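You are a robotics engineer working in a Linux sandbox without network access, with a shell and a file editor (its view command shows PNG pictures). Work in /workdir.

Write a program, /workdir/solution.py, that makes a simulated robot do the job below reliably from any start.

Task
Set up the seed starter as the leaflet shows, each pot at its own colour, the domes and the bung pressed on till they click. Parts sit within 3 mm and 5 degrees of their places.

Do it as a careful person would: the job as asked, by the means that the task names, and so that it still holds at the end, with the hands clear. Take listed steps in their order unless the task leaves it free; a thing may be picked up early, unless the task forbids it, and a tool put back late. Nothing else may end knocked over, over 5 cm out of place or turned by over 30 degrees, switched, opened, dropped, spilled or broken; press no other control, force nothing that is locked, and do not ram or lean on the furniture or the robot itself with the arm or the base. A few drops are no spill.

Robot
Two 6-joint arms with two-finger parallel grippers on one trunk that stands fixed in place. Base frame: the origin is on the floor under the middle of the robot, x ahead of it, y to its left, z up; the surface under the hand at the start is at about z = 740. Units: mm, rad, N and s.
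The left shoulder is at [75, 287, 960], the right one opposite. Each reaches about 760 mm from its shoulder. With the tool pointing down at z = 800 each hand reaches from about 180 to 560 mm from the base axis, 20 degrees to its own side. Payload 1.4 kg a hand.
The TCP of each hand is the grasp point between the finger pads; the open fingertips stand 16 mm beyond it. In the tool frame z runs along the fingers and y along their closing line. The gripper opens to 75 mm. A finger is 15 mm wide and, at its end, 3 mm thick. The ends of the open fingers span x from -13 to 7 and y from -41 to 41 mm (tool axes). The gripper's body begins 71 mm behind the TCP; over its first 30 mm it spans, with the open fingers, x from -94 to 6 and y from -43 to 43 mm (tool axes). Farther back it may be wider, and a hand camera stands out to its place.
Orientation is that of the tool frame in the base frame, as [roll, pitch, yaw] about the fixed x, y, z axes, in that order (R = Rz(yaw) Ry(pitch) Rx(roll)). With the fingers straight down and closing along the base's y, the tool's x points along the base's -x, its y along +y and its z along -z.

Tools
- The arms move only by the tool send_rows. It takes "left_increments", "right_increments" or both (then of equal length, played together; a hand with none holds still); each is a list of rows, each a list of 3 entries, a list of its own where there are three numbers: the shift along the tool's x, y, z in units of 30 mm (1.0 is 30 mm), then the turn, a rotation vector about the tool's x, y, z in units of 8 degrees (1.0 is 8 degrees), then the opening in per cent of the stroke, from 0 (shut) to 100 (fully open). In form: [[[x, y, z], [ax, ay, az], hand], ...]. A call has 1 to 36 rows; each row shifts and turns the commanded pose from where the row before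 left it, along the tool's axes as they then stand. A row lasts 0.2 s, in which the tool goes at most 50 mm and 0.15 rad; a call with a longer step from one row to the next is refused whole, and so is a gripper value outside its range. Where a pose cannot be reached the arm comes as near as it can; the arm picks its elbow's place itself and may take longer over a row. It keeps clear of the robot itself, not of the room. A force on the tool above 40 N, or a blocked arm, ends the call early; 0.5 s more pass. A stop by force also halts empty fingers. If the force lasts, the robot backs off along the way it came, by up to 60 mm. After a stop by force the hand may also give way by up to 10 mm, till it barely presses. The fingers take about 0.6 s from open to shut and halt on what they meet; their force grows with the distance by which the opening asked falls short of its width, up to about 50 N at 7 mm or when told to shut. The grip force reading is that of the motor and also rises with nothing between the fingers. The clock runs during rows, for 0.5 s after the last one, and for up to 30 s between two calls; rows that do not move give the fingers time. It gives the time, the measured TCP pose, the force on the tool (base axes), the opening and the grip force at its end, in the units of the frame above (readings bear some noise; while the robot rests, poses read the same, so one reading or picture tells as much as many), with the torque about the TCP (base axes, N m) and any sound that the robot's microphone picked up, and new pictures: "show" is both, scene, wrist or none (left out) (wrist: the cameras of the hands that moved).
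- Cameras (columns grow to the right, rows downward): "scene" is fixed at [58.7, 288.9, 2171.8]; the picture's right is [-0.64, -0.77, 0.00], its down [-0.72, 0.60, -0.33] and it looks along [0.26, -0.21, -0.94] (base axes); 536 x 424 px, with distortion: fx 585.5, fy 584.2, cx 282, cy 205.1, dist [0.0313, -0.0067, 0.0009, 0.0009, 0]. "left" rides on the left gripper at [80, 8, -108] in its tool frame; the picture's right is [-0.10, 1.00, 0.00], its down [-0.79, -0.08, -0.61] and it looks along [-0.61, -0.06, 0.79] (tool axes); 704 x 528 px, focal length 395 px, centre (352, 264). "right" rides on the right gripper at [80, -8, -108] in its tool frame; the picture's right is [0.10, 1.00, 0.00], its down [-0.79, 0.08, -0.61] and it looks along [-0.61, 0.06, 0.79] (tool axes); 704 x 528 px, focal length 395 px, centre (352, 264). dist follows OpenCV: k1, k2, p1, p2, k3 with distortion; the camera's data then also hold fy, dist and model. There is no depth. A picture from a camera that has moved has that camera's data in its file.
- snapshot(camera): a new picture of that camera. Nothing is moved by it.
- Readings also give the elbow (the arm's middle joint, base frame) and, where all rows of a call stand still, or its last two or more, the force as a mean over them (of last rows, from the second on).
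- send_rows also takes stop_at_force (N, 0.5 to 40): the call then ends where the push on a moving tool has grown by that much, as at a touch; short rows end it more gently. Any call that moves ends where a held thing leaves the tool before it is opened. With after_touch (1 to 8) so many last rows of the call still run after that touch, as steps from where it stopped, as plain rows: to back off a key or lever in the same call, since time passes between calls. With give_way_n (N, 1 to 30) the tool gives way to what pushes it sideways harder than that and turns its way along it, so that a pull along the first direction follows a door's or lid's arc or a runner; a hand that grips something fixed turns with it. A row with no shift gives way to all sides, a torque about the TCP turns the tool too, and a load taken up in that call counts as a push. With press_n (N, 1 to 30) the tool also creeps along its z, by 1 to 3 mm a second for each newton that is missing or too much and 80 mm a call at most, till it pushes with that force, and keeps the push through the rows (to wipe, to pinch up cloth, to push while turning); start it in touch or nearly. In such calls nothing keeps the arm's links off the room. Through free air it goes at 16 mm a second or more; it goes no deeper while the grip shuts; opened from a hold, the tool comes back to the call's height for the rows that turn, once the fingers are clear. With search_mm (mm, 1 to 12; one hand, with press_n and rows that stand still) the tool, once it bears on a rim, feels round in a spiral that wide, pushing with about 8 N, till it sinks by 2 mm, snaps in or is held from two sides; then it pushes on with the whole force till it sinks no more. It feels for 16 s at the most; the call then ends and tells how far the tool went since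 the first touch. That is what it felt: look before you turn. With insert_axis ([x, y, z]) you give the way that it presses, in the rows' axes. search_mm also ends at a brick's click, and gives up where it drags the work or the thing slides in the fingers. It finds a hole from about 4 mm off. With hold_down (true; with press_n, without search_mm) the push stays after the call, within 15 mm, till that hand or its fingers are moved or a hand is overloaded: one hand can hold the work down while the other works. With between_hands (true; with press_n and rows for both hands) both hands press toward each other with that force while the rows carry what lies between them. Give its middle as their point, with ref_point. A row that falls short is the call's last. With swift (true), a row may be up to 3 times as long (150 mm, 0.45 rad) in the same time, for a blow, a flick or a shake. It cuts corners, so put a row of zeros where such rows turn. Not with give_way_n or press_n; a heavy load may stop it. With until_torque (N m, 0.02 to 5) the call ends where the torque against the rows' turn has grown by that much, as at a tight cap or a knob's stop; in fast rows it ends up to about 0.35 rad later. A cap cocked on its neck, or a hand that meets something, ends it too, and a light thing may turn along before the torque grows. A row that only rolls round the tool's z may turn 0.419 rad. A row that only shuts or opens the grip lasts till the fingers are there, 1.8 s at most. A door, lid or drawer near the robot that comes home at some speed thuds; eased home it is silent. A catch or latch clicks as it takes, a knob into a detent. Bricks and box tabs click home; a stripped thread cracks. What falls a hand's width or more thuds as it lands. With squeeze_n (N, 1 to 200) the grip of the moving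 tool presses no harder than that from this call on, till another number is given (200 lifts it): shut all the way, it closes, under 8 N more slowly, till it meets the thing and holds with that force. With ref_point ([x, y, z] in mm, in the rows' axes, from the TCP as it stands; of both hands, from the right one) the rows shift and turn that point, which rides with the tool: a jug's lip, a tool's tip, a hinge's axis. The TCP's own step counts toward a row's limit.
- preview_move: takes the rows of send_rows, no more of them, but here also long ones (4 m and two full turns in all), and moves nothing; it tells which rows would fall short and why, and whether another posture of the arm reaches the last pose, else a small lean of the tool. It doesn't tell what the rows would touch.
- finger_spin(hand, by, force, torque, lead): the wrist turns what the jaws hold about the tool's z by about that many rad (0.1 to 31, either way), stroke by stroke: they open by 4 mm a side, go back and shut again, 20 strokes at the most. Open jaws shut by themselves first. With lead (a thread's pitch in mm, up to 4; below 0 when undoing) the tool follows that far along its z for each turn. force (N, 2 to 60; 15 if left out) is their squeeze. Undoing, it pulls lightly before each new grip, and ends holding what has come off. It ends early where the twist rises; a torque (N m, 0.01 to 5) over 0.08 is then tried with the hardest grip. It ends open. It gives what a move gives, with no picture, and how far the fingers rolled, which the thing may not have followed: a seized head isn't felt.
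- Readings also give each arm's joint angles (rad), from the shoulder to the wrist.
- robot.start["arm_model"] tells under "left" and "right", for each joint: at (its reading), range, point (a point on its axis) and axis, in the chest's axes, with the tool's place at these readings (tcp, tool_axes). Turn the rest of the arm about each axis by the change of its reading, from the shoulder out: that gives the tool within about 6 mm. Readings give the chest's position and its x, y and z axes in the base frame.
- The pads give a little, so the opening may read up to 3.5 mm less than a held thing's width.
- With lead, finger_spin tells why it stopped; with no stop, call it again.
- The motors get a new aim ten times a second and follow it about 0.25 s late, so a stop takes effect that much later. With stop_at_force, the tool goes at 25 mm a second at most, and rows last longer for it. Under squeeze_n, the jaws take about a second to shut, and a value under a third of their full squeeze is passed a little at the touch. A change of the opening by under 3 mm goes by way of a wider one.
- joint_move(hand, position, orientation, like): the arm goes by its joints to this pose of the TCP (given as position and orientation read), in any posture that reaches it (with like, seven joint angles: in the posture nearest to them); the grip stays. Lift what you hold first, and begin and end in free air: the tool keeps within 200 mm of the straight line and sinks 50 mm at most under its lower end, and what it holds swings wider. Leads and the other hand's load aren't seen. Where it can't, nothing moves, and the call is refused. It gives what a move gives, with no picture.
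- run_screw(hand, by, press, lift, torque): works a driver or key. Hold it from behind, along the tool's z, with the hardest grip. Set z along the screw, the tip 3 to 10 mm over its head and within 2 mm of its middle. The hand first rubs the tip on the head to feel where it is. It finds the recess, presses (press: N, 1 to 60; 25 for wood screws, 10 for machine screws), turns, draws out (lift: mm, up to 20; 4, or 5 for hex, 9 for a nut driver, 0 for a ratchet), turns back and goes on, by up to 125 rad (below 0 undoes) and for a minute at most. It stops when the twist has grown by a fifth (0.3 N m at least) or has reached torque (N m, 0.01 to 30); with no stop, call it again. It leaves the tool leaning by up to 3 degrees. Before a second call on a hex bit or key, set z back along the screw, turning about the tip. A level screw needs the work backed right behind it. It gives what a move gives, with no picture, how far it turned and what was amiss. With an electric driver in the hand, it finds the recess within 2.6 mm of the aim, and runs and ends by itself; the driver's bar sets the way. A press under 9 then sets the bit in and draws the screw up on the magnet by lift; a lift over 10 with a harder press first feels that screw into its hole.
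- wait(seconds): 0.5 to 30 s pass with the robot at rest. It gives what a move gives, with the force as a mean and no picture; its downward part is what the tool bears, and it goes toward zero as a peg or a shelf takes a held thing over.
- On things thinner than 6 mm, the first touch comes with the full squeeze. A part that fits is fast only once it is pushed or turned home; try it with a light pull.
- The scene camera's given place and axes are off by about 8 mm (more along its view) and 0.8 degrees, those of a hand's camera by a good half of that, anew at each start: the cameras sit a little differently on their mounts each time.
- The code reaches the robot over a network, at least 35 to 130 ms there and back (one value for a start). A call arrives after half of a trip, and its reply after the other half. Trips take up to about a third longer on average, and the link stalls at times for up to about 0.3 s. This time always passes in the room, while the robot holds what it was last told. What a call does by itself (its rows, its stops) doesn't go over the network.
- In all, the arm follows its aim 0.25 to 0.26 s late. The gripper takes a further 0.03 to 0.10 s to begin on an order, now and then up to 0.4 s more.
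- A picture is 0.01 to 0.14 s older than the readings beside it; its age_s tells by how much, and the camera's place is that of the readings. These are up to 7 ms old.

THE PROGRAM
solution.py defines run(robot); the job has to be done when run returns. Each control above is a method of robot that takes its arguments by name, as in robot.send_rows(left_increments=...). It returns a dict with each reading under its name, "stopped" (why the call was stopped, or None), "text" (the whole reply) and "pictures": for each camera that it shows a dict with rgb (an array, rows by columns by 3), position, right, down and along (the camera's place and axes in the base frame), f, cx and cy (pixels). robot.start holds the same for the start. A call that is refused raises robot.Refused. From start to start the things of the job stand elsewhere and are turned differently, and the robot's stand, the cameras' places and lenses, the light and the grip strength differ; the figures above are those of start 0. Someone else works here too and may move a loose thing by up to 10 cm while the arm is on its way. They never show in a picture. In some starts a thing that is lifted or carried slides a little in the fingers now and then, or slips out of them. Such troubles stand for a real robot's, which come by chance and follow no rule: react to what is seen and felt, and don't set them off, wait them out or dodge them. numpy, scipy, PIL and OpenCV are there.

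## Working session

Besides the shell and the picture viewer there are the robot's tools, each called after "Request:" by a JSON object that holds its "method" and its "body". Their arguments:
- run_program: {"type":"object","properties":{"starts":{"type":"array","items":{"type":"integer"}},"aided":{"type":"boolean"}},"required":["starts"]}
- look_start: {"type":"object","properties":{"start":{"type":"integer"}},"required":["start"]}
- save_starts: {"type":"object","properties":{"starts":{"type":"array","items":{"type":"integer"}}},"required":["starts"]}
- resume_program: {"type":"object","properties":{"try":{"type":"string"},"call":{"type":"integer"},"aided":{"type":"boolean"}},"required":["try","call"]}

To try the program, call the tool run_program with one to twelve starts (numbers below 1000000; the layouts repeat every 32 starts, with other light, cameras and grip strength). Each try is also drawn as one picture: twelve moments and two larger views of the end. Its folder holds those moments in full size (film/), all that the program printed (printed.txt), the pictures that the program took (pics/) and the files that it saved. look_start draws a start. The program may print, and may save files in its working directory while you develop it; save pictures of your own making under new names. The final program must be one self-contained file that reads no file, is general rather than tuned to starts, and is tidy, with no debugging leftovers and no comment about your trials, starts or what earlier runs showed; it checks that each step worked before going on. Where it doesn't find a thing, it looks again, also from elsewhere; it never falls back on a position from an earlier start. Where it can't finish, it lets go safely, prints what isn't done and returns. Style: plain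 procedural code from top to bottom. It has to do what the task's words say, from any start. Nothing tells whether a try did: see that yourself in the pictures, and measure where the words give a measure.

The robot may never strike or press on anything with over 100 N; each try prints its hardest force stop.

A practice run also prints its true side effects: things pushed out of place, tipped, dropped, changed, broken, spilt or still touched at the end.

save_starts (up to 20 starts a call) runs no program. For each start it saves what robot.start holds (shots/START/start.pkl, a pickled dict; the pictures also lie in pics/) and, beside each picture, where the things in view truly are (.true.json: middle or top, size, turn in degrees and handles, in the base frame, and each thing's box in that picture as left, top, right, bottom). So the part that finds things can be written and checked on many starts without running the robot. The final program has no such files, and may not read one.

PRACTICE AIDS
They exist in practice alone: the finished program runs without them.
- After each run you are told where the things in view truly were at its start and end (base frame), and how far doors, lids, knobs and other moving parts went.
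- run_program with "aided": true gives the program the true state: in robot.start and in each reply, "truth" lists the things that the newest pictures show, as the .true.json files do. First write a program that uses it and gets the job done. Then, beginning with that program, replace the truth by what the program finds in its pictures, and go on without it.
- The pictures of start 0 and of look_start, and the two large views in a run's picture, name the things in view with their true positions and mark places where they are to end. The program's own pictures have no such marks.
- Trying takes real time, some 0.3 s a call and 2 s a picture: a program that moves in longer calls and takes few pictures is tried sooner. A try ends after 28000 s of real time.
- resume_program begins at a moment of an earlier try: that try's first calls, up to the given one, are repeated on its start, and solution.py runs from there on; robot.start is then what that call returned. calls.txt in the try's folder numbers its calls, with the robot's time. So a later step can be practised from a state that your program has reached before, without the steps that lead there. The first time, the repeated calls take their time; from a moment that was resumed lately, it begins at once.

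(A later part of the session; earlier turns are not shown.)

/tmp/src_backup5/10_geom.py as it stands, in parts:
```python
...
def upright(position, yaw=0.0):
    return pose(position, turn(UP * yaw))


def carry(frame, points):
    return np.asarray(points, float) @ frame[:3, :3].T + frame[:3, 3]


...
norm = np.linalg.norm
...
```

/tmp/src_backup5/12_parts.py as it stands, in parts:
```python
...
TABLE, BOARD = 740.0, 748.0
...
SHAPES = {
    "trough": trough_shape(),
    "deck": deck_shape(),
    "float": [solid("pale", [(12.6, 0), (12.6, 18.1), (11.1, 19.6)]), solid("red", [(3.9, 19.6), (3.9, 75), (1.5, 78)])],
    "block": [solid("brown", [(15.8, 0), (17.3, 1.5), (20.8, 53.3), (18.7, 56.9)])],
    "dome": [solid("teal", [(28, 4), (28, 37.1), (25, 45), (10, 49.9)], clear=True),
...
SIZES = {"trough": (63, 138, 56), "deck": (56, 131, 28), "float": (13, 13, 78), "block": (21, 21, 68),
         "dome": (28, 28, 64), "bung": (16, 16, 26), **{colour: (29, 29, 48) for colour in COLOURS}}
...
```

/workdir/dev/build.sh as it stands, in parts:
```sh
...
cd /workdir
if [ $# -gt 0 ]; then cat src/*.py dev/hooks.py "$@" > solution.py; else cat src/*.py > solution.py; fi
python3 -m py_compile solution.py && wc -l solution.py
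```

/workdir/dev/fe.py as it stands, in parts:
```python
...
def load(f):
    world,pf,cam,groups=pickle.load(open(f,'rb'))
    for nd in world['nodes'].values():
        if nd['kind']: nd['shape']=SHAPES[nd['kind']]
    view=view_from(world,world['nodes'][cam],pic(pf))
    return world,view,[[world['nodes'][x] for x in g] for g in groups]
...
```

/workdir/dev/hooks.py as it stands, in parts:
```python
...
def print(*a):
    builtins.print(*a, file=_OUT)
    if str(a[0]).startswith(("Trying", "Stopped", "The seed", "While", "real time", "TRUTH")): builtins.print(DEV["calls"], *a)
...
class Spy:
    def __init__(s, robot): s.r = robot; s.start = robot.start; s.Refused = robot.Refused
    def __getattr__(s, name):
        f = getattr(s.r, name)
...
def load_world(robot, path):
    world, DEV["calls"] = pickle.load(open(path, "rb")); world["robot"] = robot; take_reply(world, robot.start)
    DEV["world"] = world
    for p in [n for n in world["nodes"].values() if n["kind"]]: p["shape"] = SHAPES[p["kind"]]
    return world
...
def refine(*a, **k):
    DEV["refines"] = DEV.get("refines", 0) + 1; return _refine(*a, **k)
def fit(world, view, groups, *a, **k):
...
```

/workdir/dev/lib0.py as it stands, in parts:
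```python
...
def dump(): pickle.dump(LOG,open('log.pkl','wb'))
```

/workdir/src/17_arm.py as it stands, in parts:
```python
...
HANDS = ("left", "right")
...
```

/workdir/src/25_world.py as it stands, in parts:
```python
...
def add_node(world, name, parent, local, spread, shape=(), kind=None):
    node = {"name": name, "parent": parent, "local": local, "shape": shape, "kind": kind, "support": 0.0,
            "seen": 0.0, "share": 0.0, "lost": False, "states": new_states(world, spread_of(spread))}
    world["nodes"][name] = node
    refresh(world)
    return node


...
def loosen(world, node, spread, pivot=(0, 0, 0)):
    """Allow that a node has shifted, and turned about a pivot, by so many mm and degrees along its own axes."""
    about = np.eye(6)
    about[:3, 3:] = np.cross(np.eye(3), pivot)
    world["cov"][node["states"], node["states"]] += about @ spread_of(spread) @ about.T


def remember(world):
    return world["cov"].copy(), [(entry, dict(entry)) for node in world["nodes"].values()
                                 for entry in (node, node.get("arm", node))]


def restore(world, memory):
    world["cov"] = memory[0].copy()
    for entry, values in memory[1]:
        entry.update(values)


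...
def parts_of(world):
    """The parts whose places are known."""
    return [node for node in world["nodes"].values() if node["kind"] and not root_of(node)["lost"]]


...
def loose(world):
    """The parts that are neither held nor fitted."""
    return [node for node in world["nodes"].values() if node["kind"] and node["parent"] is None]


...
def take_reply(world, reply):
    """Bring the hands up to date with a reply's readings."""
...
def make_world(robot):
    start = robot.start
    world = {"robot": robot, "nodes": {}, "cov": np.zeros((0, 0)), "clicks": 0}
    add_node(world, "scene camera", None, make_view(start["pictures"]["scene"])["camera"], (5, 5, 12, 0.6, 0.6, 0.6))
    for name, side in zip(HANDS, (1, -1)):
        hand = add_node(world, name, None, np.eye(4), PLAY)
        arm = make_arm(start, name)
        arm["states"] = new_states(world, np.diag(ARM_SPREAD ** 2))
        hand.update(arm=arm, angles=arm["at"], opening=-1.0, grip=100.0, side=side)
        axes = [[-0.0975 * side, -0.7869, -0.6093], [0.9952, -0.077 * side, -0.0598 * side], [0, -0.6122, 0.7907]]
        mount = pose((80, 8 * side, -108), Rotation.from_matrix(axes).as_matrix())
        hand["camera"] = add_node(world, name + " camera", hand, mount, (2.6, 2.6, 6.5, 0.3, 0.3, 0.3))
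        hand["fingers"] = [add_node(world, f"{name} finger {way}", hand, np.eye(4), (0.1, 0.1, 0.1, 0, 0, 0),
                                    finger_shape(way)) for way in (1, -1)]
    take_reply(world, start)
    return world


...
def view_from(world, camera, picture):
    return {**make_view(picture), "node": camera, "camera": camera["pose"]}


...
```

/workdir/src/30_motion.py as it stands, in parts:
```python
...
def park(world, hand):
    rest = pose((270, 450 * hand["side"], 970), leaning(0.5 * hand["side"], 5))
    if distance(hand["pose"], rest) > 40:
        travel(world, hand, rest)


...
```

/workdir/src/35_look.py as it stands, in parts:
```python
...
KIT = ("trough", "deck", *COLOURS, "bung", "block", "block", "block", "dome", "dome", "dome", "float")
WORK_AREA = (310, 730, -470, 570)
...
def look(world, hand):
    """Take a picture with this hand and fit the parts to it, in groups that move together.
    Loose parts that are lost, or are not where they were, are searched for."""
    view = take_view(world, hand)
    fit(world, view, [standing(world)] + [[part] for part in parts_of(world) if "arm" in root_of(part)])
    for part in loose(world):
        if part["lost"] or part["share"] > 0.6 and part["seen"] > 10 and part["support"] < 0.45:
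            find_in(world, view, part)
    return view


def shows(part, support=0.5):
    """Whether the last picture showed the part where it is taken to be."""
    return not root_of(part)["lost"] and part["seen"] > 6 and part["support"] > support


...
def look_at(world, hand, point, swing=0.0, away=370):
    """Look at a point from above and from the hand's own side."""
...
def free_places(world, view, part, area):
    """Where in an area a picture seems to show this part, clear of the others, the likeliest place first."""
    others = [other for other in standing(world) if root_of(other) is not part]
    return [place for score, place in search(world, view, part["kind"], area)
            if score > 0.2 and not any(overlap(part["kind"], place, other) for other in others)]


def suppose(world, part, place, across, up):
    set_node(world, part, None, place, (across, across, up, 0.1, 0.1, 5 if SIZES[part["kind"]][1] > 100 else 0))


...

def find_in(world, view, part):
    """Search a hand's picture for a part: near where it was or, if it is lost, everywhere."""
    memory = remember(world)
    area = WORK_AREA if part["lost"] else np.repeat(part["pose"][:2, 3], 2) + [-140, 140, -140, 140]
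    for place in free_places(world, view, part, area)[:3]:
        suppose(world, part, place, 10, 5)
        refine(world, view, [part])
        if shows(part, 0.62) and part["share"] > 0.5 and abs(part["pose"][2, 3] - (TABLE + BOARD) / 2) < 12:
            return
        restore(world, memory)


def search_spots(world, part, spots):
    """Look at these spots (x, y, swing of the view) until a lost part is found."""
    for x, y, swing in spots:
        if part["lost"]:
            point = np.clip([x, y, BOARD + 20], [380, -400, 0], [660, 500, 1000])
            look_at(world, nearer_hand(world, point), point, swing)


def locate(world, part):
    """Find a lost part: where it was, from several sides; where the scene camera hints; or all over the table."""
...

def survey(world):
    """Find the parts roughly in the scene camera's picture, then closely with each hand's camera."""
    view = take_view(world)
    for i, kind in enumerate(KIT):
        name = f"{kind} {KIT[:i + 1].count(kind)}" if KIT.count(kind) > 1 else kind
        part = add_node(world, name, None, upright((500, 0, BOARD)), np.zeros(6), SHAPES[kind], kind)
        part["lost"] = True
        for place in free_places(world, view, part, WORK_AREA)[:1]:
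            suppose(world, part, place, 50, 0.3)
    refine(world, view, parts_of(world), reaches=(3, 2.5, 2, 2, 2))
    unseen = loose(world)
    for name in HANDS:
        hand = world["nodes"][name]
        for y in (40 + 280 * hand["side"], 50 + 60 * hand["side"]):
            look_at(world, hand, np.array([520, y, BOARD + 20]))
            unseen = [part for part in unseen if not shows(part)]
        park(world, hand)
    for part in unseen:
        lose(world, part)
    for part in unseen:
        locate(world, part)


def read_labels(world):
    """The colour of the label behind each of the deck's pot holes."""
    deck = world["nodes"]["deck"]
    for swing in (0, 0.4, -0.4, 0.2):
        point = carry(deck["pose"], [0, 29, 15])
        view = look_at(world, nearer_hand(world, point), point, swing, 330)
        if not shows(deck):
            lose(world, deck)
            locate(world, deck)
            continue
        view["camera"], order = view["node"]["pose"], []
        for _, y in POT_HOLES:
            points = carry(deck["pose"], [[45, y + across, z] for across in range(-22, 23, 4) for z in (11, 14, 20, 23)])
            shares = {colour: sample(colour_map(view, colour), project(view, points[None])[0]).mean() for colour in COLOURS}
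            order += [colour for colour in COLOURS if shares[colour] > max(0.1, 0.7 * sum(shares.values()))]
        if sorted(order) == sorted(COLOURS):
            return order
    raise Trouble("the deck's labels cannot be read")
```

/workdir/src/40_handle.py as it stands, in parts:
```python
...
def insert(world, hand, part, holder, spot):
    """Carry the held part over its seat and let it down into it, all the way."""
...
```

View /workdir/dev/m.png

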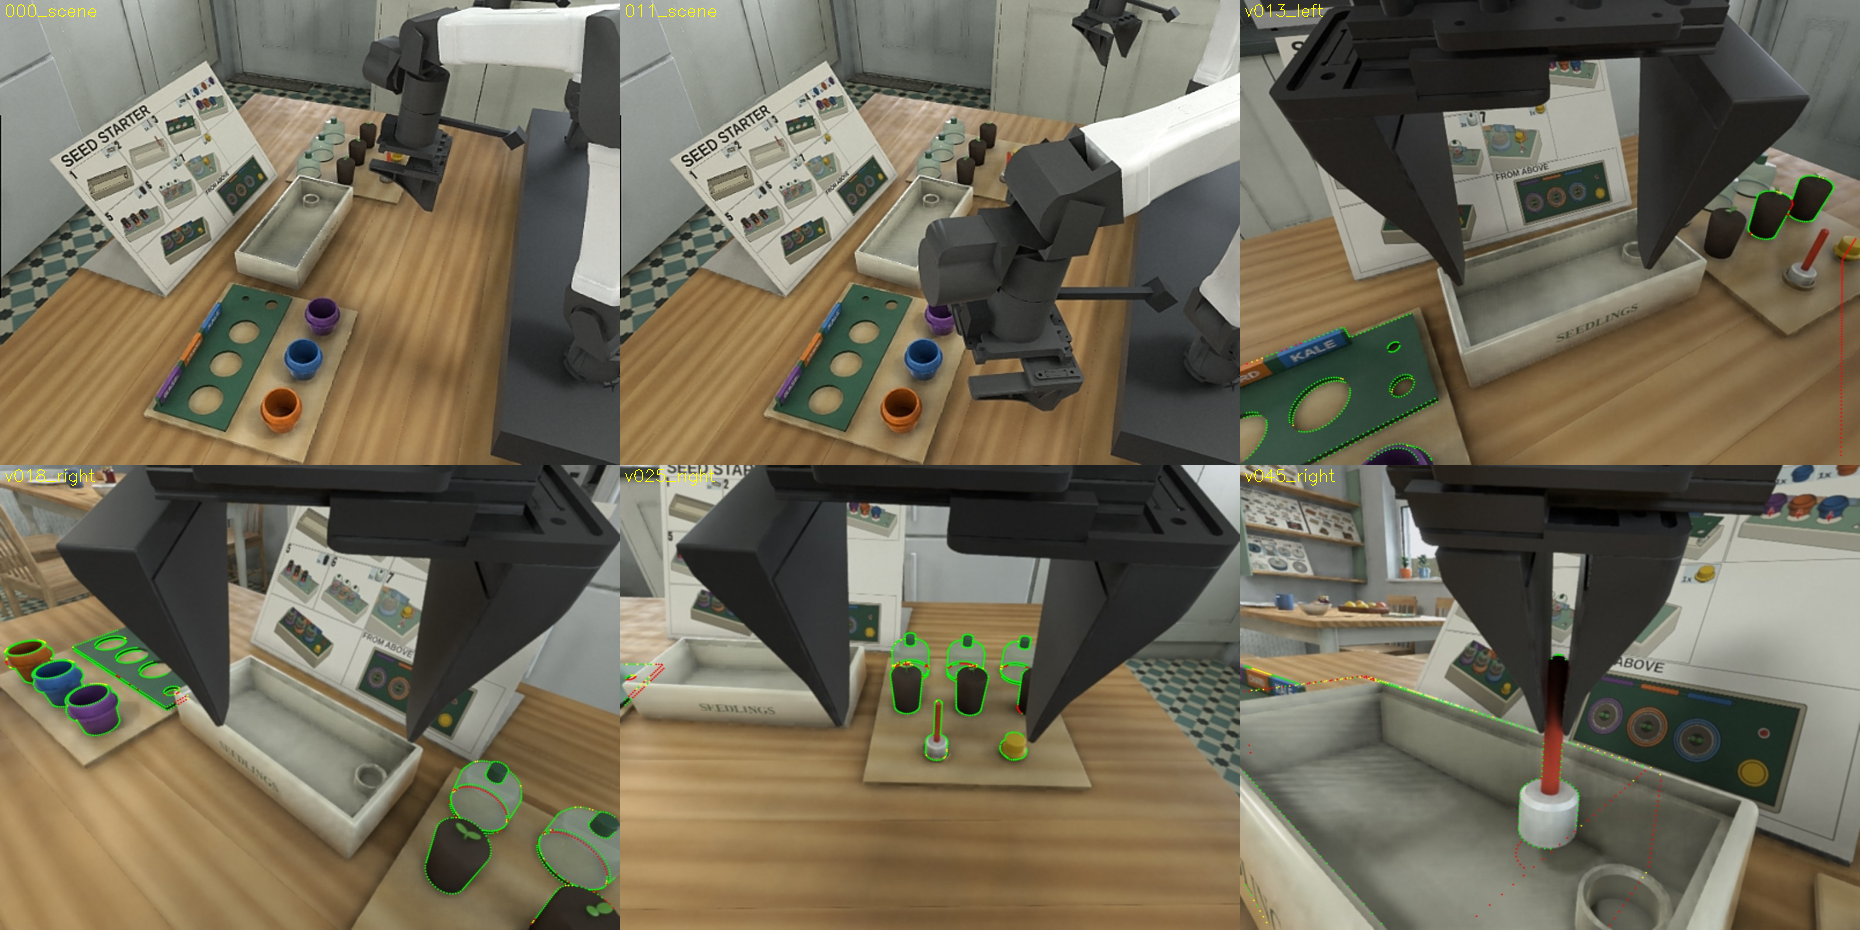

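Request:
{"method": "save_starts", "body": {"starts": [32,33,34]}}

```text
shots/32: start.pkl, pics/000_scene.true.json, pics/000_right.true.json, pics/000_left.true.json
shots/33: start.pkl, pics/000_scene.true.json, pics/000_right.true.json, pics/000_left.true.json
shots/34: start.pkl, pics/000_scene.true.json, pics/000_right.true.json, pics/000_left.true.json
```

```bash
cd /workdir; cp -r src /tmp/src_backup6; python3 - <<'EOF'
def sub(f,a,b):
    s=open('/workdir/'+f).read(); assert s.count(a)==1,(f,a,s.count(a)); open('/workdir/'+f,'w').write(s.replace(a,b))
def between(f,a,b,new):
    f='/workdir/'+f; s=open(f).read(); i=s.index(a); j=s.index(b,i) if b else len(s); open(f,'w').write(s[:i]+new+s[j:])
sub('dev/hooks.py','s.Refused = robot.Refused\n','s.Refused = robot.Refused; pickle.dump({k: v for k, v in robot.start.items() if k in ("arm_model", "truth") or k.startswith(("left_", "right_", "chest"))}, open("start.pkl", "wb"))\n')
between('src/35_look.py','def find_in','def search_spots','''def evidence(part):
    """How much of a part's whole outline the last picture showed."""
    return 0.0 if part["lost"] else part["support"] * part["share"]


def find_in(world, view, part):
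    """Search a hand's picture for a better place for a part: near where it was or, if it is lost, everywhere."""
    before = remember(world)
    best = max(0.55, evidence(part) + 0.12), before
    area = WORK_AREA if part["lost"] else np.repeat(part["pose"][:2, 3], 2) + [-140, 140, -140, 140]
    for place in free_places(world, view, part, area)[:3]:
        suppose(world, part, place, 40, 5)
        refine(world, view, [part])
        if shows(part, 0.62) and evidence(part) > best[0] and abs(part["pose"][2, 3] - place[2, 3]) < 12:
            best = evidence(part), remember(world)
        restore(world, before)
    restore(world, best[1])


''')
sub('src/35_look.py','part["seen"] > 10 and part["support"] < 0.45:','part["seen"] > 10 and part["support"] < 0.65:')
EOF
cat > dev/sv.py <<'EOF'
# offline survey test: sv.py run dirs
import sys, os, glob, pickle, json, time, numpy as np, cv2
from multiprocessing import Pool
src="".join(open(f).read() for f in sorted(glob.glob('/workdir/src/*.py'))); exec(src)
np.set_printoptions(precision=0, suppress=True, linewidth=200)
TRUE_NAME = {'seed starter trough': 'trough', 'water level float': 'float', 'seed starter deck': 'deck', 'purple starter pot': 'purple', 'orange starter pot': 'orange', 'blue starter pot': 'blue', 'compost block': 'block', 'seedling dome': 'dome', 'filler bung': 'bung'}
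def pic(f):
    p=json.load(open(f[:-4]+'.json')); p['rgb']=cv2.imread(f)[...,::-1].copy(); return p
def truth_of(n):
    out=[]
    for f in glob.glob(f'/workdir/shots/{n%32}/pics/*.true.json'):
        T=json.load(open(f)); T=T.get('things',T) if isinstance(T,dict) else T; out+=T
    return out
def one(d):
    global take_view
    cv2.setNumThreads(1)
    n=int(d.split('start')[1]); log=pickle.load(open(d+'/log.pkl','rb'))
    start=pickle.load(open(d+'/start.pkl','rb')) if os.path.exists(d+'/start.pkl') else pickle.load(open(f'/workdir/shots/{n}/start.pkl','rb'))
    start['pictures']={'scene':pic(d+'/pics/000_scene.png')}
    pics={c:sorted(glob.glob(f'{d}/pics/*_{c}.png'))[1:] for c in ('left','right','scene')}
    class R: pass
    R.start=start; w=make_world(R); out=[]; seen=0; truth=truth_of(n); t0=time.time(); hist=[]
    for i,(nm,k,r) in enumerate(log):
        if nm=='snapshot': continue
        take_reply(w,r)
        if r.get('truth'): T=r['truth']; truth=truth+(T.get('things',T) if isinstance(T,dict) else T)
        if not k.get('show'): continue
        c='left' if 'left_increments' in k else 'right'; hand=w['nodes'][c]; P=pic(pics[c].pop(0))
        take_view=lambda world,h=None: view_from(world,h['camera'],P)
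        if hand['pose'][2,3]<920 and not seen:
            loosen(w, hand["camera"], (2, 2, 4, 0, 0, 0)); fit(w, take_view(w, hand), [[f] for f in hand["fingers"]]); continue
        if not seen: add_parts(w)
        look(w,hand); seen+=1; hist.append(len(parts_of(w)))
        if seen==4: break
    errs={}
    for p in parts_of(w):
        cen=carry(p['pose'],[0,0,SIZES[p['kind']][2]/2]); m=[np.array(t['centre']) for t in truth if TRUE_NAME.get(t['name'])==p['kind']]
        errs[p['name']]=cen-min(m,key=lambda q:norm(q-cen)) if m else np.full(3,np.nan)
    E=np.array([e for e in errs.values() if not np.isnan(e[0])]); med=np.median(E,0)
    worst=max(errs,key=lambda k:np.nan_to_num(norm(errs[k]-med)))
    return f"{d[-11:]} {hist} {time.time()-t0:.0f}s med {med} worst {worst} {errs[worst]-med} lost {[p['name'] for p in loose(w) if p['lost']]}"
if __name__=='__main__':
    with Pool(os.cpu_count()) as P:
        for l in P.imap(one,sys.argv[1:]): print(l,flush=True)
EOF
python3 - <<'EOF'
def between(f,a,b,new):
    f='/workdir/'+f; s=open(f).read(); i=s.index(a); j=s.index(b,i) if b else len(s); open(f,'w').write(s[:i]+new+s[j:])
between('src/35_look.py','def survey','def read_labels','''def add_parts(world):
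    for i, kind in enumerate(KIT):
        name = f"{kind} {KIT[:i + 1].count(kind)}" if KIT.count(kind) > 1 else kind
        add_node(world, name, None, upright((520, 50, BOARD)), np.zeros(6), SHAPES[kind], kind)["lost"] = True


def survey(world):
    """Find the parts with each hand's camera."""
    add_parts(world)
    for name in HANDS:
        hand = world["nodes"][name]
        for y in (40 + 280 * hand["side"], 50 + 60 * hand["side"]):
            look_at(world, hand, np.array([520, y, BOARD + 20]))
        park(world, hand)
    for part in loose(world):
        locate(world, part)


''')
EOF
nproc; OMP_NUM_THREADS=1 OPENBLAS_NUM_THREADS=1 python3 dev/sv.py runs/033_start3[2-4] runs/031* runs/030* runs/029*
```

```text
2
033_start32 [4, 10, 12, 12] 5s med [ 1.  0. -1.] worst orange [-4. -0. -0.] lost ['dome 3']
033_start33 [4, 11, 13, 13] 6s med [-3. -1. -1.] worst orange [ 2.  2. -1.] lost []
033_start34 [4, 10, 12, 12] 7s med [ 0. -3. -1.] worst orange [0. 4. 1.] lost ['dome 3']
031_start20 [4, 10, 13, 13] 7s med [ 0.  0. -0.] worst orange [-3.  1. -0.] lost []
031_start21 [4, 11, 13, 13] 7s med [ 2. -0.  0.] worst float [ 2.  2. -4.] lost []
031_start22 [4, 10, 12, 12] 6s med [ 2. -1. -0.] worst float [ 2.  1. -2.] lost ['dome 3']
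031_start23 [4, 11, 13, 13] 8s med [-1. -5.  0.] worst orange [5. 2. 1.] lost []
031_start24 [4, 11, 13, 13] 8s med [-2. -1. -0.] worst orange [ 3.  2. -1.] lost []
031_start25 [4, 11, 13, 13] 7s med [-2.  2. -0.] worst blue [-1.  3.  1.] lost []
031_start26 [4, 10, 12, 12] 10s med [-2. -0. -0.] worst orange [ 2.  0. -0.] lost ['dome 3']
031_start27 [4, 11, 13, 13] 6s med [1. 0. 0.] worst float [ 2.  1. -3.] lost []
031_start28 [4, 10, 12, 12] 7s med [-1. -4. -1.] worst orange [ 3.  3. -0.] lost ['dome 3']
031_start29 [5, 11, 13, 13] 6s med [ 3. -1. -0.] worst deck [-1.  2. -1.] lost []
031_start30 [4, 11, 13, 13] 7s med [-0. -2. -0.] worst dome 2 [ 1. -0. -1.] lost []
031_start31 [4, 10, 12, 12] 7s med [-0. -3. -0.] worst purple [ 1.  4. -2.] lost ['dome 3']
030_start10 [3, 9, 11, 11] 8s med [-1.  0. -0.] worst trough [-1.  1.  1.] lost ['deck', 'dome 3']
030_start11 [4, 10, 12, 12] 8s med [ 0. -1. -1.] worst orange [ 1.  1. -0.] lost ['dome 3']
030_start12 [4, 10, 12, 12] 10s med [-2. -0.  0.] worst float [ 2.  1. -3.] lost ['dome 3']
030_start13 [5, 11, 13, 13] 6s med [-2. -5. -0.] worst blue [-1.  7. -2.] lost []
030_start14 [5, 10, 12, 12] 5s med [-1. -0. -1.] worst bung [-1. -1.  0.] lost ['dome 3']
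030_start15 [5, 11, 13, 13] 6s med [1. 0. 0.] worst float [ 3.  0. -4.] lost []
030_start16 [4, 11, 13, 13] 6s med [-1. -1.  0.] worst float [ 2.  1. -3.] lost []
030_start17 [5, 11, 13, 13] 6s med [ 1. -4. -0.] worst orange [-2.  5. -2.] lost []
030_start18 [4, 9, 12, 12] 5s med [-1. -4. -0.] worst orange [ 2.  6. -1.] lost ['dome 3']
030_start19 [4, 10, 12, 12] 6s med [ 0.  1. -0.] worst orange [-4.  3. -1.] lost ['dome 3']
/029_start4 [4, 10, 12, 12] 5s med [ 1.  0. -1.] worst deck [-4.  1.  1.] lost ['dome 3']
/029_start5 [4, 10, 12, 12] 6s med [ 3.  2. -0.] worst orange [ 1.  2. -1.] lost ['dome 3']
/029_start6 [5, 10, 12, 12] 5s med [ 2.  0. -0.] worst deck [-2.  2. -1.] lost ['dome 3']
/029_start7 [4, 10, 13, 13] 8s med [-1. -1. -0.] worst purple [1. 1. 0.] lost []
/029_start8 [4, 10, 12, 12] 6s med [-4. -2. -1.] worst orange [-0.  4.  1.] lost ['dome 3']
/029_start9 [4, 10, 12, 12] 6s med [ 2.  0. -0.] worst deck [-2.  1. -0.] lost ['dome 3']
```

```bash
cd /workdir; python3 - <<'EOF'
def sub(f,a,b):
    s=open('/workdir/'+f).read(); assert s.count(a)==1,(f,a,s.count(a)); open('/workdir/'+f,'w').write(s.replace(a,b))
sub('src/35_look.py','suppose(world, part, place, 40, 5)','suppose(world, part, place, 40, 5 if world["surveyed"] else 0.5)')
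sub('src/25_world.py','"clicks": 0}','"clicks": 0, "surveyed": False}')
sub('src/35_look.py','''        for y in (40 + 280 * hand["side"], 50 + 60 * hand["side"]):
            look_at(world, hand, np.array([520, y, BOARD + 20]))
        park(world, hand)
''','''        for aside in (360, 230, 60):
            look_at(world, hand, np.array([520, 50 + aside * hand["side"], BOARD + 20]))
        park(world, hand)
    world["surveyed"] = True
''')
sub('dev/hooks.py','DEV["world"] = world\n    for p','DEV["world"] = world; world.setdefault("surveyed", True)\n    for p')
EOF
cat > /tmp/d10.py <<'EOF'
import sys; sys.path.insert(0,'/workdir/dev'); import sv
_r=sv.refine
def refine(w,v,nodes,*a,**k):
    p=nodes[0] if nodes else None; b=p['pose'][:3,3].copy() if p else 0; r=_r(w,v,nodes,*a,**k)
    if len(nodes)==1 and p['kind'] in('deck','trough'): print(p['name'],b,p['pose'][:3,3],'%.2f %.2f'%(p['support'],p['share']))
    return r
sv.refine=refine
for d in sys.argv[1:]: print(sv.one(d))
EOF
python3 /tmp/d10.py runs/030_start10 runs/030_start11 runs/033_start32;  python3 dev/sheet.py 2 800 $(ls runs/030_start10/v0[01]*_left.jpg | tail -2)
```

```text
trough [688.   8. 740.] [688.   8. 740.] 0.14 0.55
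trough [686. 166. 740.] [693. 164. 740.] 0.40 0.77
trough [512.  80. 740.] [511.  88. 740.] 0.63 0.62
trough [544.  64. 740.] [541.  64. 740.] 0.96 0.91
trough [764. 112. 740.] [770. 114. 740.] 0.45 0.79
trough [764. 112. 740.] [770. 114. 740.] 0.43 0.79
deck [582. 296. 748.] [585. 296. 748.] 0.63 0.63
deck [584. 362. 748.] [586. 366. 748.] 0.99 0.47
030_start10 [3, 9, 11, 11] 7s med [-2.  1. -0.] worst orange [ 1.  0. -0.] lost ['deck', 'dome 3']
trough [570.  40. 740.] [551.  37. 740.] 0.81 0.57
trough [796. 216. 740.] [790. 208. 740.] 0.73 0.56
deck [612. 385. 748.] [596. 382. 748.] 0.97 0.87
trough [553.  58. 740.] [552.  59. 740.] 0.96 0.84
trough [768. 262. 740.] [768. 262. 740.] 0.21 0.48
030_start11 [4, 10, 12, 12] 6s med [ 0. -1. -0.] worst orange [ 1.  0. -0.] lost ['dome 3']
trough [733. 166. 740.] [731. 162. 740.] 0.37 0.62
trough [556.  47. 740.] [566.  57. 740.] 0.37 0.52
deck [538. 350. 748.] [561. 359. 748.] 0.97 0.99
trough [560.  57. 740.] [558.  57. 740.] 0.90 0.82
trough [770. 142. 740.] [770. 143. 740.] 0.26 0.75
trough [770. 144. 740.] [769. 143. 740.] 0.26 0.74
033_start32 [4, 10, 12, 12] 6s med [ 1.  0. -0.] worst orange [-4. -0. -0.] lost ['dome 3']
```

View /workdir/dev/m.png

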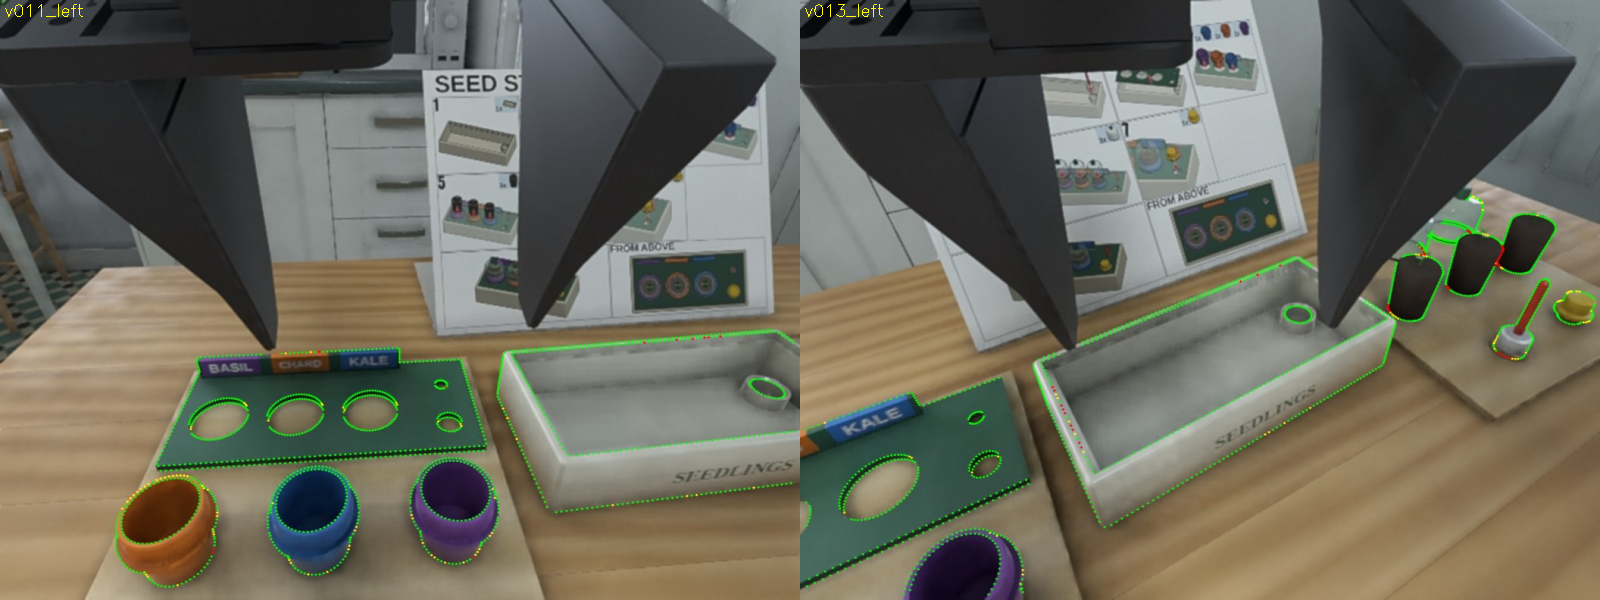

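```bash
cd /workdir && wc -l src/* && cat src/10_geom* src/12_parts* src/15_grip* src/17_arm*
```

```text
  182 src/10_geom.py
   56 src/12_parts.py
   33 src/15_grip.py
   93 src/17_arm.py
  143 src/20_vision.py
  305 src/25_world.py
  185 src/30_motion.py
  159 src/35_look.py
  290 src/40_handle.py
   90 src/50_main.py
 1536 total
from itertools import product

import cv2
import numpy as np
from scipy.spatial import ConvexHull
from scipy.spatial.transform import Rotation


class Trouble(Exception):
    """A step did not go as it should."""


def check(condition, complaint):
    if not condition:
        raise Trouble(complaint)


# ---------------------------------------------------------------- poses

UP = np.array([0.0, 0.0, 1.0])


def turn(vector):
    return Rotation.from_rotvec(vector).as_matrix()


def turn_of(matrix):
    return Rotation.from_matrix(matrix).as_rotvec()


def pose(position=(0, 0, 0), axes=np.eye(3)):
    result = np.eye(4)
    result[:3, :3], result[:3, 3] = axes, position
    return result


def upright(position, yaw=0.0):
    return pose(position, turn(UP * yaw))


def carry(frame, points):
    return np.asarray(points, float) @ frame[:3, :3].T + frame[:3, 3]


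def shifted(frame, shift):
    return pose(frame[:3, 3] + shift, frame[:3, :3])


def twisted(frame, twist, pivot):
    """The frame turned about a pivot by twist[3:] and shifted by twist[:3]."""
    axes = turn(twist[3:])
    return pose(pivot + axes @ (frame[:3, 3] - pivot) + twist[:3], axes @ frame[:3, :3])


def twist_between(a, b):
    return np.r_[b[:3, 3] - a[:3, 3], turn_of(b[:3, :3] @ a[:3, :3].T)]


def yaw_of(frame):
    return np.arctan2(frame[1, 0] - frame[0, 1], frame[0, 0] + frame[1, 1])


def lean_of(frame):
    return np.degrees(np.arccos(np.clip(frame[2, 2], -1, 1)))


def unit(vectors):
    return vectors / (np.linalg.norm(vectors, axis=-1, keepdims=True) + 1e-12)


def soft_step(x):
    return 0.5 + 0.5 * np.tanh(x)


inv = np.linalg.inv
norm = np.linalg.norm

# ---------------------------------------------------------------- shapes


def rim(radius, z, half, at):
    """Points and outward normals round a circle, or along the sides of a rounded rectangle."""
    if not any(half):
        angle = np.linspace(0, 2 * np.pi, max(24, int(radius * 2.6)), endpoint=False)
        out = np.c_[np.cos(angle), np.sin(angle), 0 * angle]
        return out * radius + [*at, z], out
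    points, normals = [], []
    for axis in (0, 1):
        count = max(2, int(half[1 - axis] / 2))
        for side in (-1, 1):
            line = np.zeros((count, 3))
            line[:, axis] = side * (half[axis] + radius)
            line[:, 1 - axis] = half[1 - axis] * (2 * np.arange(count) + 1 - count) / count
            points.append(line + [*at, z])
            normals.append(np.tile(np.eye(3)[axis] * side, (count, 1)))
    return np.vstack(points), np.vstack(normals)


def hull(points):
    planes = ConvexHull(points).equations
    centre = (points.min(0) + points.max(0)) / 2
    return {"planes": planes[np.unique(planes.round(3), axis=0, return_index=True)[1]],
            "centre": centre, "reach": norm(points - centre, axis=1).max()}


def solid(colour, profile, half=(0, 0), at=(0, 0), clear=False):
    """A convex body: a (radius, z) profile swept round an axis or round a rectangle."""
    profile = np.array(profile, float)
    step = unit(np.diff(profile, axis=0))
    slopes = np.vstack([[0, -1], np.c_[step[:, 1], -step[:, 0]], [0, 1]])
    points, across, below, above = [], [], [], []
    for i, (radius, z) in enumerate(profile):
        ring, out = rim(radius, z, half, at)
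        points.append(ring)
        across.append(out)
        below.append(out * slopes[i, 0] + UP * slopes[i, 1])
        above.append(out * slopes[i + 1, 0] + UP * slopes[i + 1, 1])
    angle = (np.arange(16) + 0.5) * np.pi / 8
    out = np.c_[np.cos(angle), np.sin(angle)]
    corners = np.vstack([np.c_[np.sign(out) * half + out * r + at, np.full(16, z)] for r, z in profile])
    return {"colour": colour, "profile": profile, "slopes": slopes, "half": half, "at": at, "clear": clear,
            "points": np.vstack(points), "along": np.cross(UP, np.vstack(across)),
            "below": np.vstack(below), "above": np.vstack(above), **hull(corners)}


def mark(colour, radius, z, side, half=(0, 0), at=(0, 0), halves=(True, True), sunk=False):
    """An edge within a thing's outline, on its near or far half or both. The colour lies on the
    given side of it: "out" from the axis, "in" towards it, "below" or "above"."""
    points, out = rim(radius, z, half, at)
    away = {"out": -out, "in": out, "below": 0 * out + UP, "above": 0 * out - UP}[side]
    return {"colour": colour, "points": points, "along": np.cross(UP, out), "out": out, "away": away,
            "halves": halves, "sunk": sunk}


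def solid_outline(body, eye):
    """Points of a body's outline as seen from the eye, with its direction and outward normal there."""
    to_eye = eye - body["points"]
    edge = (to_eye * body["below"]).sum(1) * (to_eye * body["above"]).sum(1) < 0
    points, along = [body["points"][edge]], [body["along"][edge]]
    away = [unit(body["below"][edge] + body["above"][edge])]
    signs = [(1, 1), (1, -1), (-1, 1), (-1, -1)] if any(body["half"]) else [(0, 0)]
    for (r0, z0), (r1, z1), (nr, nz) in zip(body["profile"], body["profile"][1:], body["slopes"][1:]):
        count = max(1, int(np.hypot(r1 - r0, z1 - z0) / 2.5))
        part = (np.arange(count) + 0.5)[:, None] / count
        for sign in signs:
            centre = np.multiply(sign, body["half"]) + body["at"]
            offset = eye[:2] - centre
            cosine = (r0 - nz * (eye[2] - z0) / nr) / (norm(offset) + 1e-9)
            for side in (-1, 1) if abs(cosine) < 1 else ():
                angle = np.arctan2(offset[1], offset[0]) + side * np.arccos(cosine)
                out = np.array([np.cos(angle), np.sin(angle), 0])
                if (out[:2] * sign >= 0).all():
                    line = out * (r1 - r0) + UP * (z1 - z0)
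                    points.append(np.r_[centre, z0] + out * r0 + part * line)
                    along.append(np.tile(unit(line), (count, 1)))
                    away.append(np.tile(out * nr + UP * nz, (count, 1)))
    return np.vstack(points), np.vstack(along), np.vstack(away)


def mark_outline(edge, eye):
    facing = (unit(eye - edge["points"]) * edge["out"]).sum(1)
    if all(edge["halves"]):
        keep = np.ones(len(facing), bool)
    else:
        keep = facing > 0.15 if edge["halves"][0] else facing < -0.15
    return edge["points"][keep], edge["along"][keep], edge["away"][keep]


def ray_hits(body, eye, points):
    """Where the rays from the eye enter a body: 0 is the eye, 1 the point, infinity a miss."""
    rays = points - eye
    to_centre = body["centre"] - eye
    near = to_centre @ to_centre - (unit(rays) @ to_centre) ** 2 < body["reach"] ** 2
    result = np.full(len(points), np.inf)
    if near.any():
        slope = rays[near] @ body["planes"][:, :3].T
        cross = -(body["planes"][:, :3] @ eye + body["planes"][:, 3]) / np.where(slope == 0, 1e-9, slope)
        enter = np.where(slope < 0, cross, -np.inf).max(1)
        leave = np.where(slope >= 0, cross, np.inf).min(1)
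        result[near] = np.where((enter < leave) & (leave > 0), enter, np.inf)
    return result


# ---------------------------------------------------------------- the kit (mm, each part from its foot)

TABLE, BOARD = 740.0, 748.0
COLOURS = ("purple", "orange", "blue")
POT_HOLES = ((-8, 95), (-8, 29), (-8, -37))
STEM_HOLE, FILLER_HOLE = (20, -105), (-28, -105)
TROUGH_FLOOR, RING_TOP, DECK_SEAT, TROUGH_RIM, DECK_THICKNESS = 8.0, 20.3, 48.0, 56.0, 5.8
POT_SEAT, POT_FLOOR, POT_RIM, DOME_SEAT, BUNG_SEAT = DECK_THICKNESS - 30, 3.5, 48.0, 34.6, DECK_THICKNESS - 8
NEAR, FAR = (True, False), (False, True)


def pot_shape(colour):
    return [solid(colour, [(20, 0), (21, 1), (23.5, 30)]), solid(colour, [(28.3, 30), (28.3, 34.6)]),
            solid(colour, [(24.7, 34.6), (24.7, 47), (23.7, 48)]), mark("light", 21.6, 48, "out")]


def trough_shape():
    profile = [(0.3, 0), (2.9, 1.1), (4, 3.7), (4, 52.3), (2.9, 54.9), (0.3, 56)]
    walls = [solid(None, [(0.3, 2), (0.3, 55.6)], half, np.multiply(at, side))
             for half, at in (((1.5, 133), (58, 0)), ((58, 1.5), (0, 133))) for side in (-1, 1)]
    return [solid("pale", profile, (59, 134), clear=True), mark("light", 0.3, TROUGH_RIM, "out", (56.6, 131.7), sunk=True),
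            mark("light", 13, RING_TOP, "out", at=STEM_HOLE), *walls]


def deck_shape():
    half, top = (55.7, 130.7), DECK_THICKNESS
    shape = [solid(None, [(0.3, 0), (0.3, top)], half), solid("shade", [(0.3, top), (0.3, 28)], (2.8, 96), (48, 29)),
             mark("green", 0.3, top, "in", half, halves=FAR), mark("light", 0.3, top, "in", half, halves=NEAR),
             mark("shade", 0.3, 0, "above", half, halves=NEAR)]
    for at, radius in [(hole, 24.6) for hole in POT_HOLES] + [(FILLER_HOLE, 10.9), (STEM_HOLE, 5.9)]:
        shape += [mark("green", radius, top, "out", at=at, halves=NEAR),
                  mark("any", radius, top, "out", at=at, halves=FAR)]
        if radius > 8:
            shape.append(mark("any", radius, 0, "above", at=at, halves=FAR, sunk=True))
    return shape


SHAPES = {
    "trough": trough_shape(),
    "deck": deck_shape(),
    "float": [solid("pale", [(12.6, 0), (12.6, 18.1), (11.1, 19.6)]), solid("red", [(3.9, 19.6), (3.9, 75), (1.5, 78)])],
    "block": [solid("brown", [(15.8, 0), (17.3, 1.5), (20.8, 53.3), (18.7, 56.9)])],
    "dome": [solid("teal", [(28, 4), (28, 37.1), (25, 45), (10, 49.9)], clear=True),
             solid("green", [(7.8, 49.9), (7.8, 63), (6.8, 64)]),
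             mark("shade", 28.1, 0, "above", halves=NEAR), mark("shade", 27.8, 0, "above", halves=FAR),
             mark("shade", 28.1, 4, "below")],
    "bung": [solid("yellow", [(8.9, 0), (10.1, 1.5), (10.1, 8)]), solid("yellow", [(15.4, 8), (15.4, 10.9)]),
             solid("yellow", [(11.6, 10.9), (11.6, 25), (10.6, 26)])],
    **{colour: pot_shape(colour) for colour in COLOURS}}

# For each kind: half sizes along x and y, height, and the colour, height and radius of its most telling patch.
SIZES = {"trough": (63, 138, 56), "deck": (56, 131, 28), "float": (13, 13, 78), "block": (21, 21, 68),
         "dome": (28, 28, 64), "bung": (16, 16, 26), **{colour: (29, 29, 48) for colour in COLOURS}}
PATCHES = {"trough": ("pale", 35, 80), "deck": ("green", 5, 80), "float": ("red", 50, 8), "block": ("brown", 35, 20),
           "dome": ("green", 57, 8), "bung": ("yellow", 15, 13), **{colour: (colour, 35, 26) for colour in COLOURS}}

# ---------------------------------------------------------------- the gripper (tool frame)

STROKE = 75.0
# The edge of the finger on the +y side as its camera sees it: down its back, round the tip and up its pad.
FINGER_EDGE = np.array([[6.3, 22.6, -48.1], [5.8, 7.5, -10.8], [5.8, 2.8, 15.6], [5.3, 0.4, 17.8],
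                        [-7.5, -0.3, 14.7], [-54.1, 2.3, -38.3]])
FINGER_CORNER = np.array([5.8, 0.0, 16.5])


def finger_shape(side):
    """The edges of a fully open finger."""
    corners = (FINGER_EDGE + [0, STROKE / 2, 0]) * [1, side, 1]
    shape = []
    for i, count, away in ((0, 14, (0, side, 0)), (1, 10, (0, side, 0)), (3, 4, (0, -side, 0)), (4, 16, (0, -side, 0))):
        line = corners[i + 1] - corners[i]
        shape.append({"colour": "black", "points": corners[i] + np.linspace(0.15, 0.88, count)[:, None] * line,
                      "along": np.tile(unit(line), (count, 1)), "away": np.tile(away, (count, 1)),
                      "out": np.zeros((count, 3)), "halves": (True, True), "sunk": True})
    return shape


def gripper_shape(opening):
    """The fingers and the gripper's body, a little too large, as they hide things from a camera."""
    tip = [[7, -1, 18.5], [7, 3.6, 18.5], [-8.5, -1, 16], [-8.5, 3.6, 16]]
    waist = [[7, -0.5, -10], [7, 8.5, -10], [-32, -0.5, -10], [-32, 8.5, -10]]
    root = [[7, 1, -57], [7, 29, -57], [-74, 1, -57], [-74, 29, -57], [7, 25, -46]]
    width = max(opening / 2 + 30, 50)
    pieces = [np.array([[x, y, z] for x in (-94, 8) for y in (-width, width) for z in (-240, -55)], float)]
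    for side in (-1, 1):
        pieces += [(np.array(piece) + [0, opening / 2, 0]) * [1, side, 1] for piece in (tip + waist, waist + root)]
    return [{"colour": None, "clear": False, **hull(piece)} for piece in pieces]


# ---------------------------------------------------------------- the arms

HANDS = ("left", "right")
JOINTS = [0, 1, 3, 4, 5, 6]
MIDDLE_POSTURE = np.array([0, 0.75, 1.25, 1.1, 1.57, 0])
FRICTION_LAG = np.array([0.0042, 0.0165, 0.0095, 0.009, 0.0095, 0.0075])
JERK = np.array([0.0016, 0.0045, 0.006, 0.004, 0.0028, 0.0026])
STIFFNESS = np.array([80, 80, 80, 10, 10, 10]) * 1000.0
SHOULDER = np.eye(6)[1]
FINGERS_DOWN = np.diag([-1.0, 1.0, -1.0])


def leaning(heading, lean):
    """Tool axes with the fingers closing level and leaning from straight down towards the heading."""
    return turn(UP * heading) @ turn([0, -np.radians(lean), 0]) @ FINGERS_DOWN


def make_arm(start, hand):
    model = start["arm_model"][hand]
    chest = pose(start["chest position"], Rotation.from_matrix(np.transpose(start["chest axes"])).as_matrix())
    limits = np.array(model["range"])[JOINTS]
    tool = pose(model["tcp"], Rotation.from_matrix(np.transpose(model["tool_axes"])).as_matrix())
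    arm = {"at": np.array(model["at"])[JOINTS], "points": carry(chest, np.array(model["point"])[JOINTS]),
           "axes": unit(np.array(model["axis"])[JOINTS] @ chest[:3, :3].T), "tool": chest @ tool,
           "low": limits[:, 0] + [0.05, 0.05, 0.48, 0.05, 0.05, 0.05], "high": limits[:, 1] - 0.05,
           "errors": np.r_[np.zeros(9), np.radians([0.8, 0.3, 0.9])]}
    arm["middle"] = read_tool(arm, MIDDLE_POSTURE)[1][:3]
    return arm


def read_tool(arm, angles):
    """The tool's pose as the motors read it at these angles, and its twist for a turn of each joint."""
    chain, points, axes = np.eye(4), [], []
    for point, axis, step in zip(arm["points"], arm["axes"], turn(arm["axes"] * (angles - arm["at"])[:, None])):
        points.append(carry(chain, point))
        axes.append(chain[:3, :3] @ axis)
        chain = chain @ pose(point - step @ point, step)
    tool = chain @ arm["tool"]
    return tool, np.vstack([np.cross(axes, tool[:3, 3] - points).T, np.transpose(axes)])


def true_tool(arm, angles):
    """The same with the arm's errors (joint zeros, a shift, sag), and the tool's twist for each of those."""
    zeros, shift, sag = arm["errors"][:6], arm["errors"][6:9], arm["errors"][9:]
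    levers = -read_tool(arm, angles)[1][2, 1:4] / 500
    tool, slopes = read_tool(arm, angles + zeros + np.r_[0, sag * levers, 0, 0])
    by_error = np.hstack([slopes - np.vstack([arm["middle"], np.zeros((3, 6))]), np.eye(6)[:, :3], slopes[:, 1:4] * levers])
    return shifted(tool, shift - arm["middle"] @ zeros), slopes, by_error


def slopes_at(tool, slopes, point):
    """The twist of a point that rides on the tool for a turn of each joint."""
    return np.vstack([slopes[:3] + np.cross(slopes[3:].T, point - tool[:3, 3]).T, slopes[3:]])


def bend_at(hand, target):
    """The bend that is left in the elbow with the tool at this pose, or 0 if it cannot stand there."""
    angles, miss = solve_angles(hand["arm"], true_tool, target, MIDDLE_POSTURE)
    return angles[2] if miss < 1 else 0.0


def heading_to(hand, point):
    x, y = (point - hand["arm"]["points"][0])[:2]
    return np.arctan2(y, x)


def joint_step(slopes, miss, low, high):
    """The turns of the joints, within bounds, that take away most of a miss."""
    step, free = np.zeros(6), high > low
    while free.any():
        columns = slopes[:, free]
        step[free] = np.linalg.solve(columns.T @ columns + 9 * np.eye(free.sum()), columns.T @ (miss - slopes @ (step * ~free)))
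        beyond = np.maximum(low - step, step - high)
        if beyond.max() <= 1e-9:
            break
        free[beyond.argmax()] = False
        step = np.clip(step, low, high)
    return step


def solve_angles(arm, model, target, angles, slack=0.0):
    """Joint angles that bring the tool to the target, and by how many mm they miss it."""
    scale = np.array([1, 1, 1, 250, 250, 250])
    low, high = np.minimum(arm["low"] - slack, angles), np.maximum(arm["high"] + slack, angles)
    for _ in range(30):
        tool, slopes = model(arm, angles)[:2]
        miss = twist_between(tool, target) * scale
        step = joint_step(slopes * scale[:, None], miss, low - angles, high - angles)
        angles = angles + step * 0.3 / max(0.3, abs(step).max())
        if abs(step).max() < 1e-4:
            break
    return angles, norm(miss)
```

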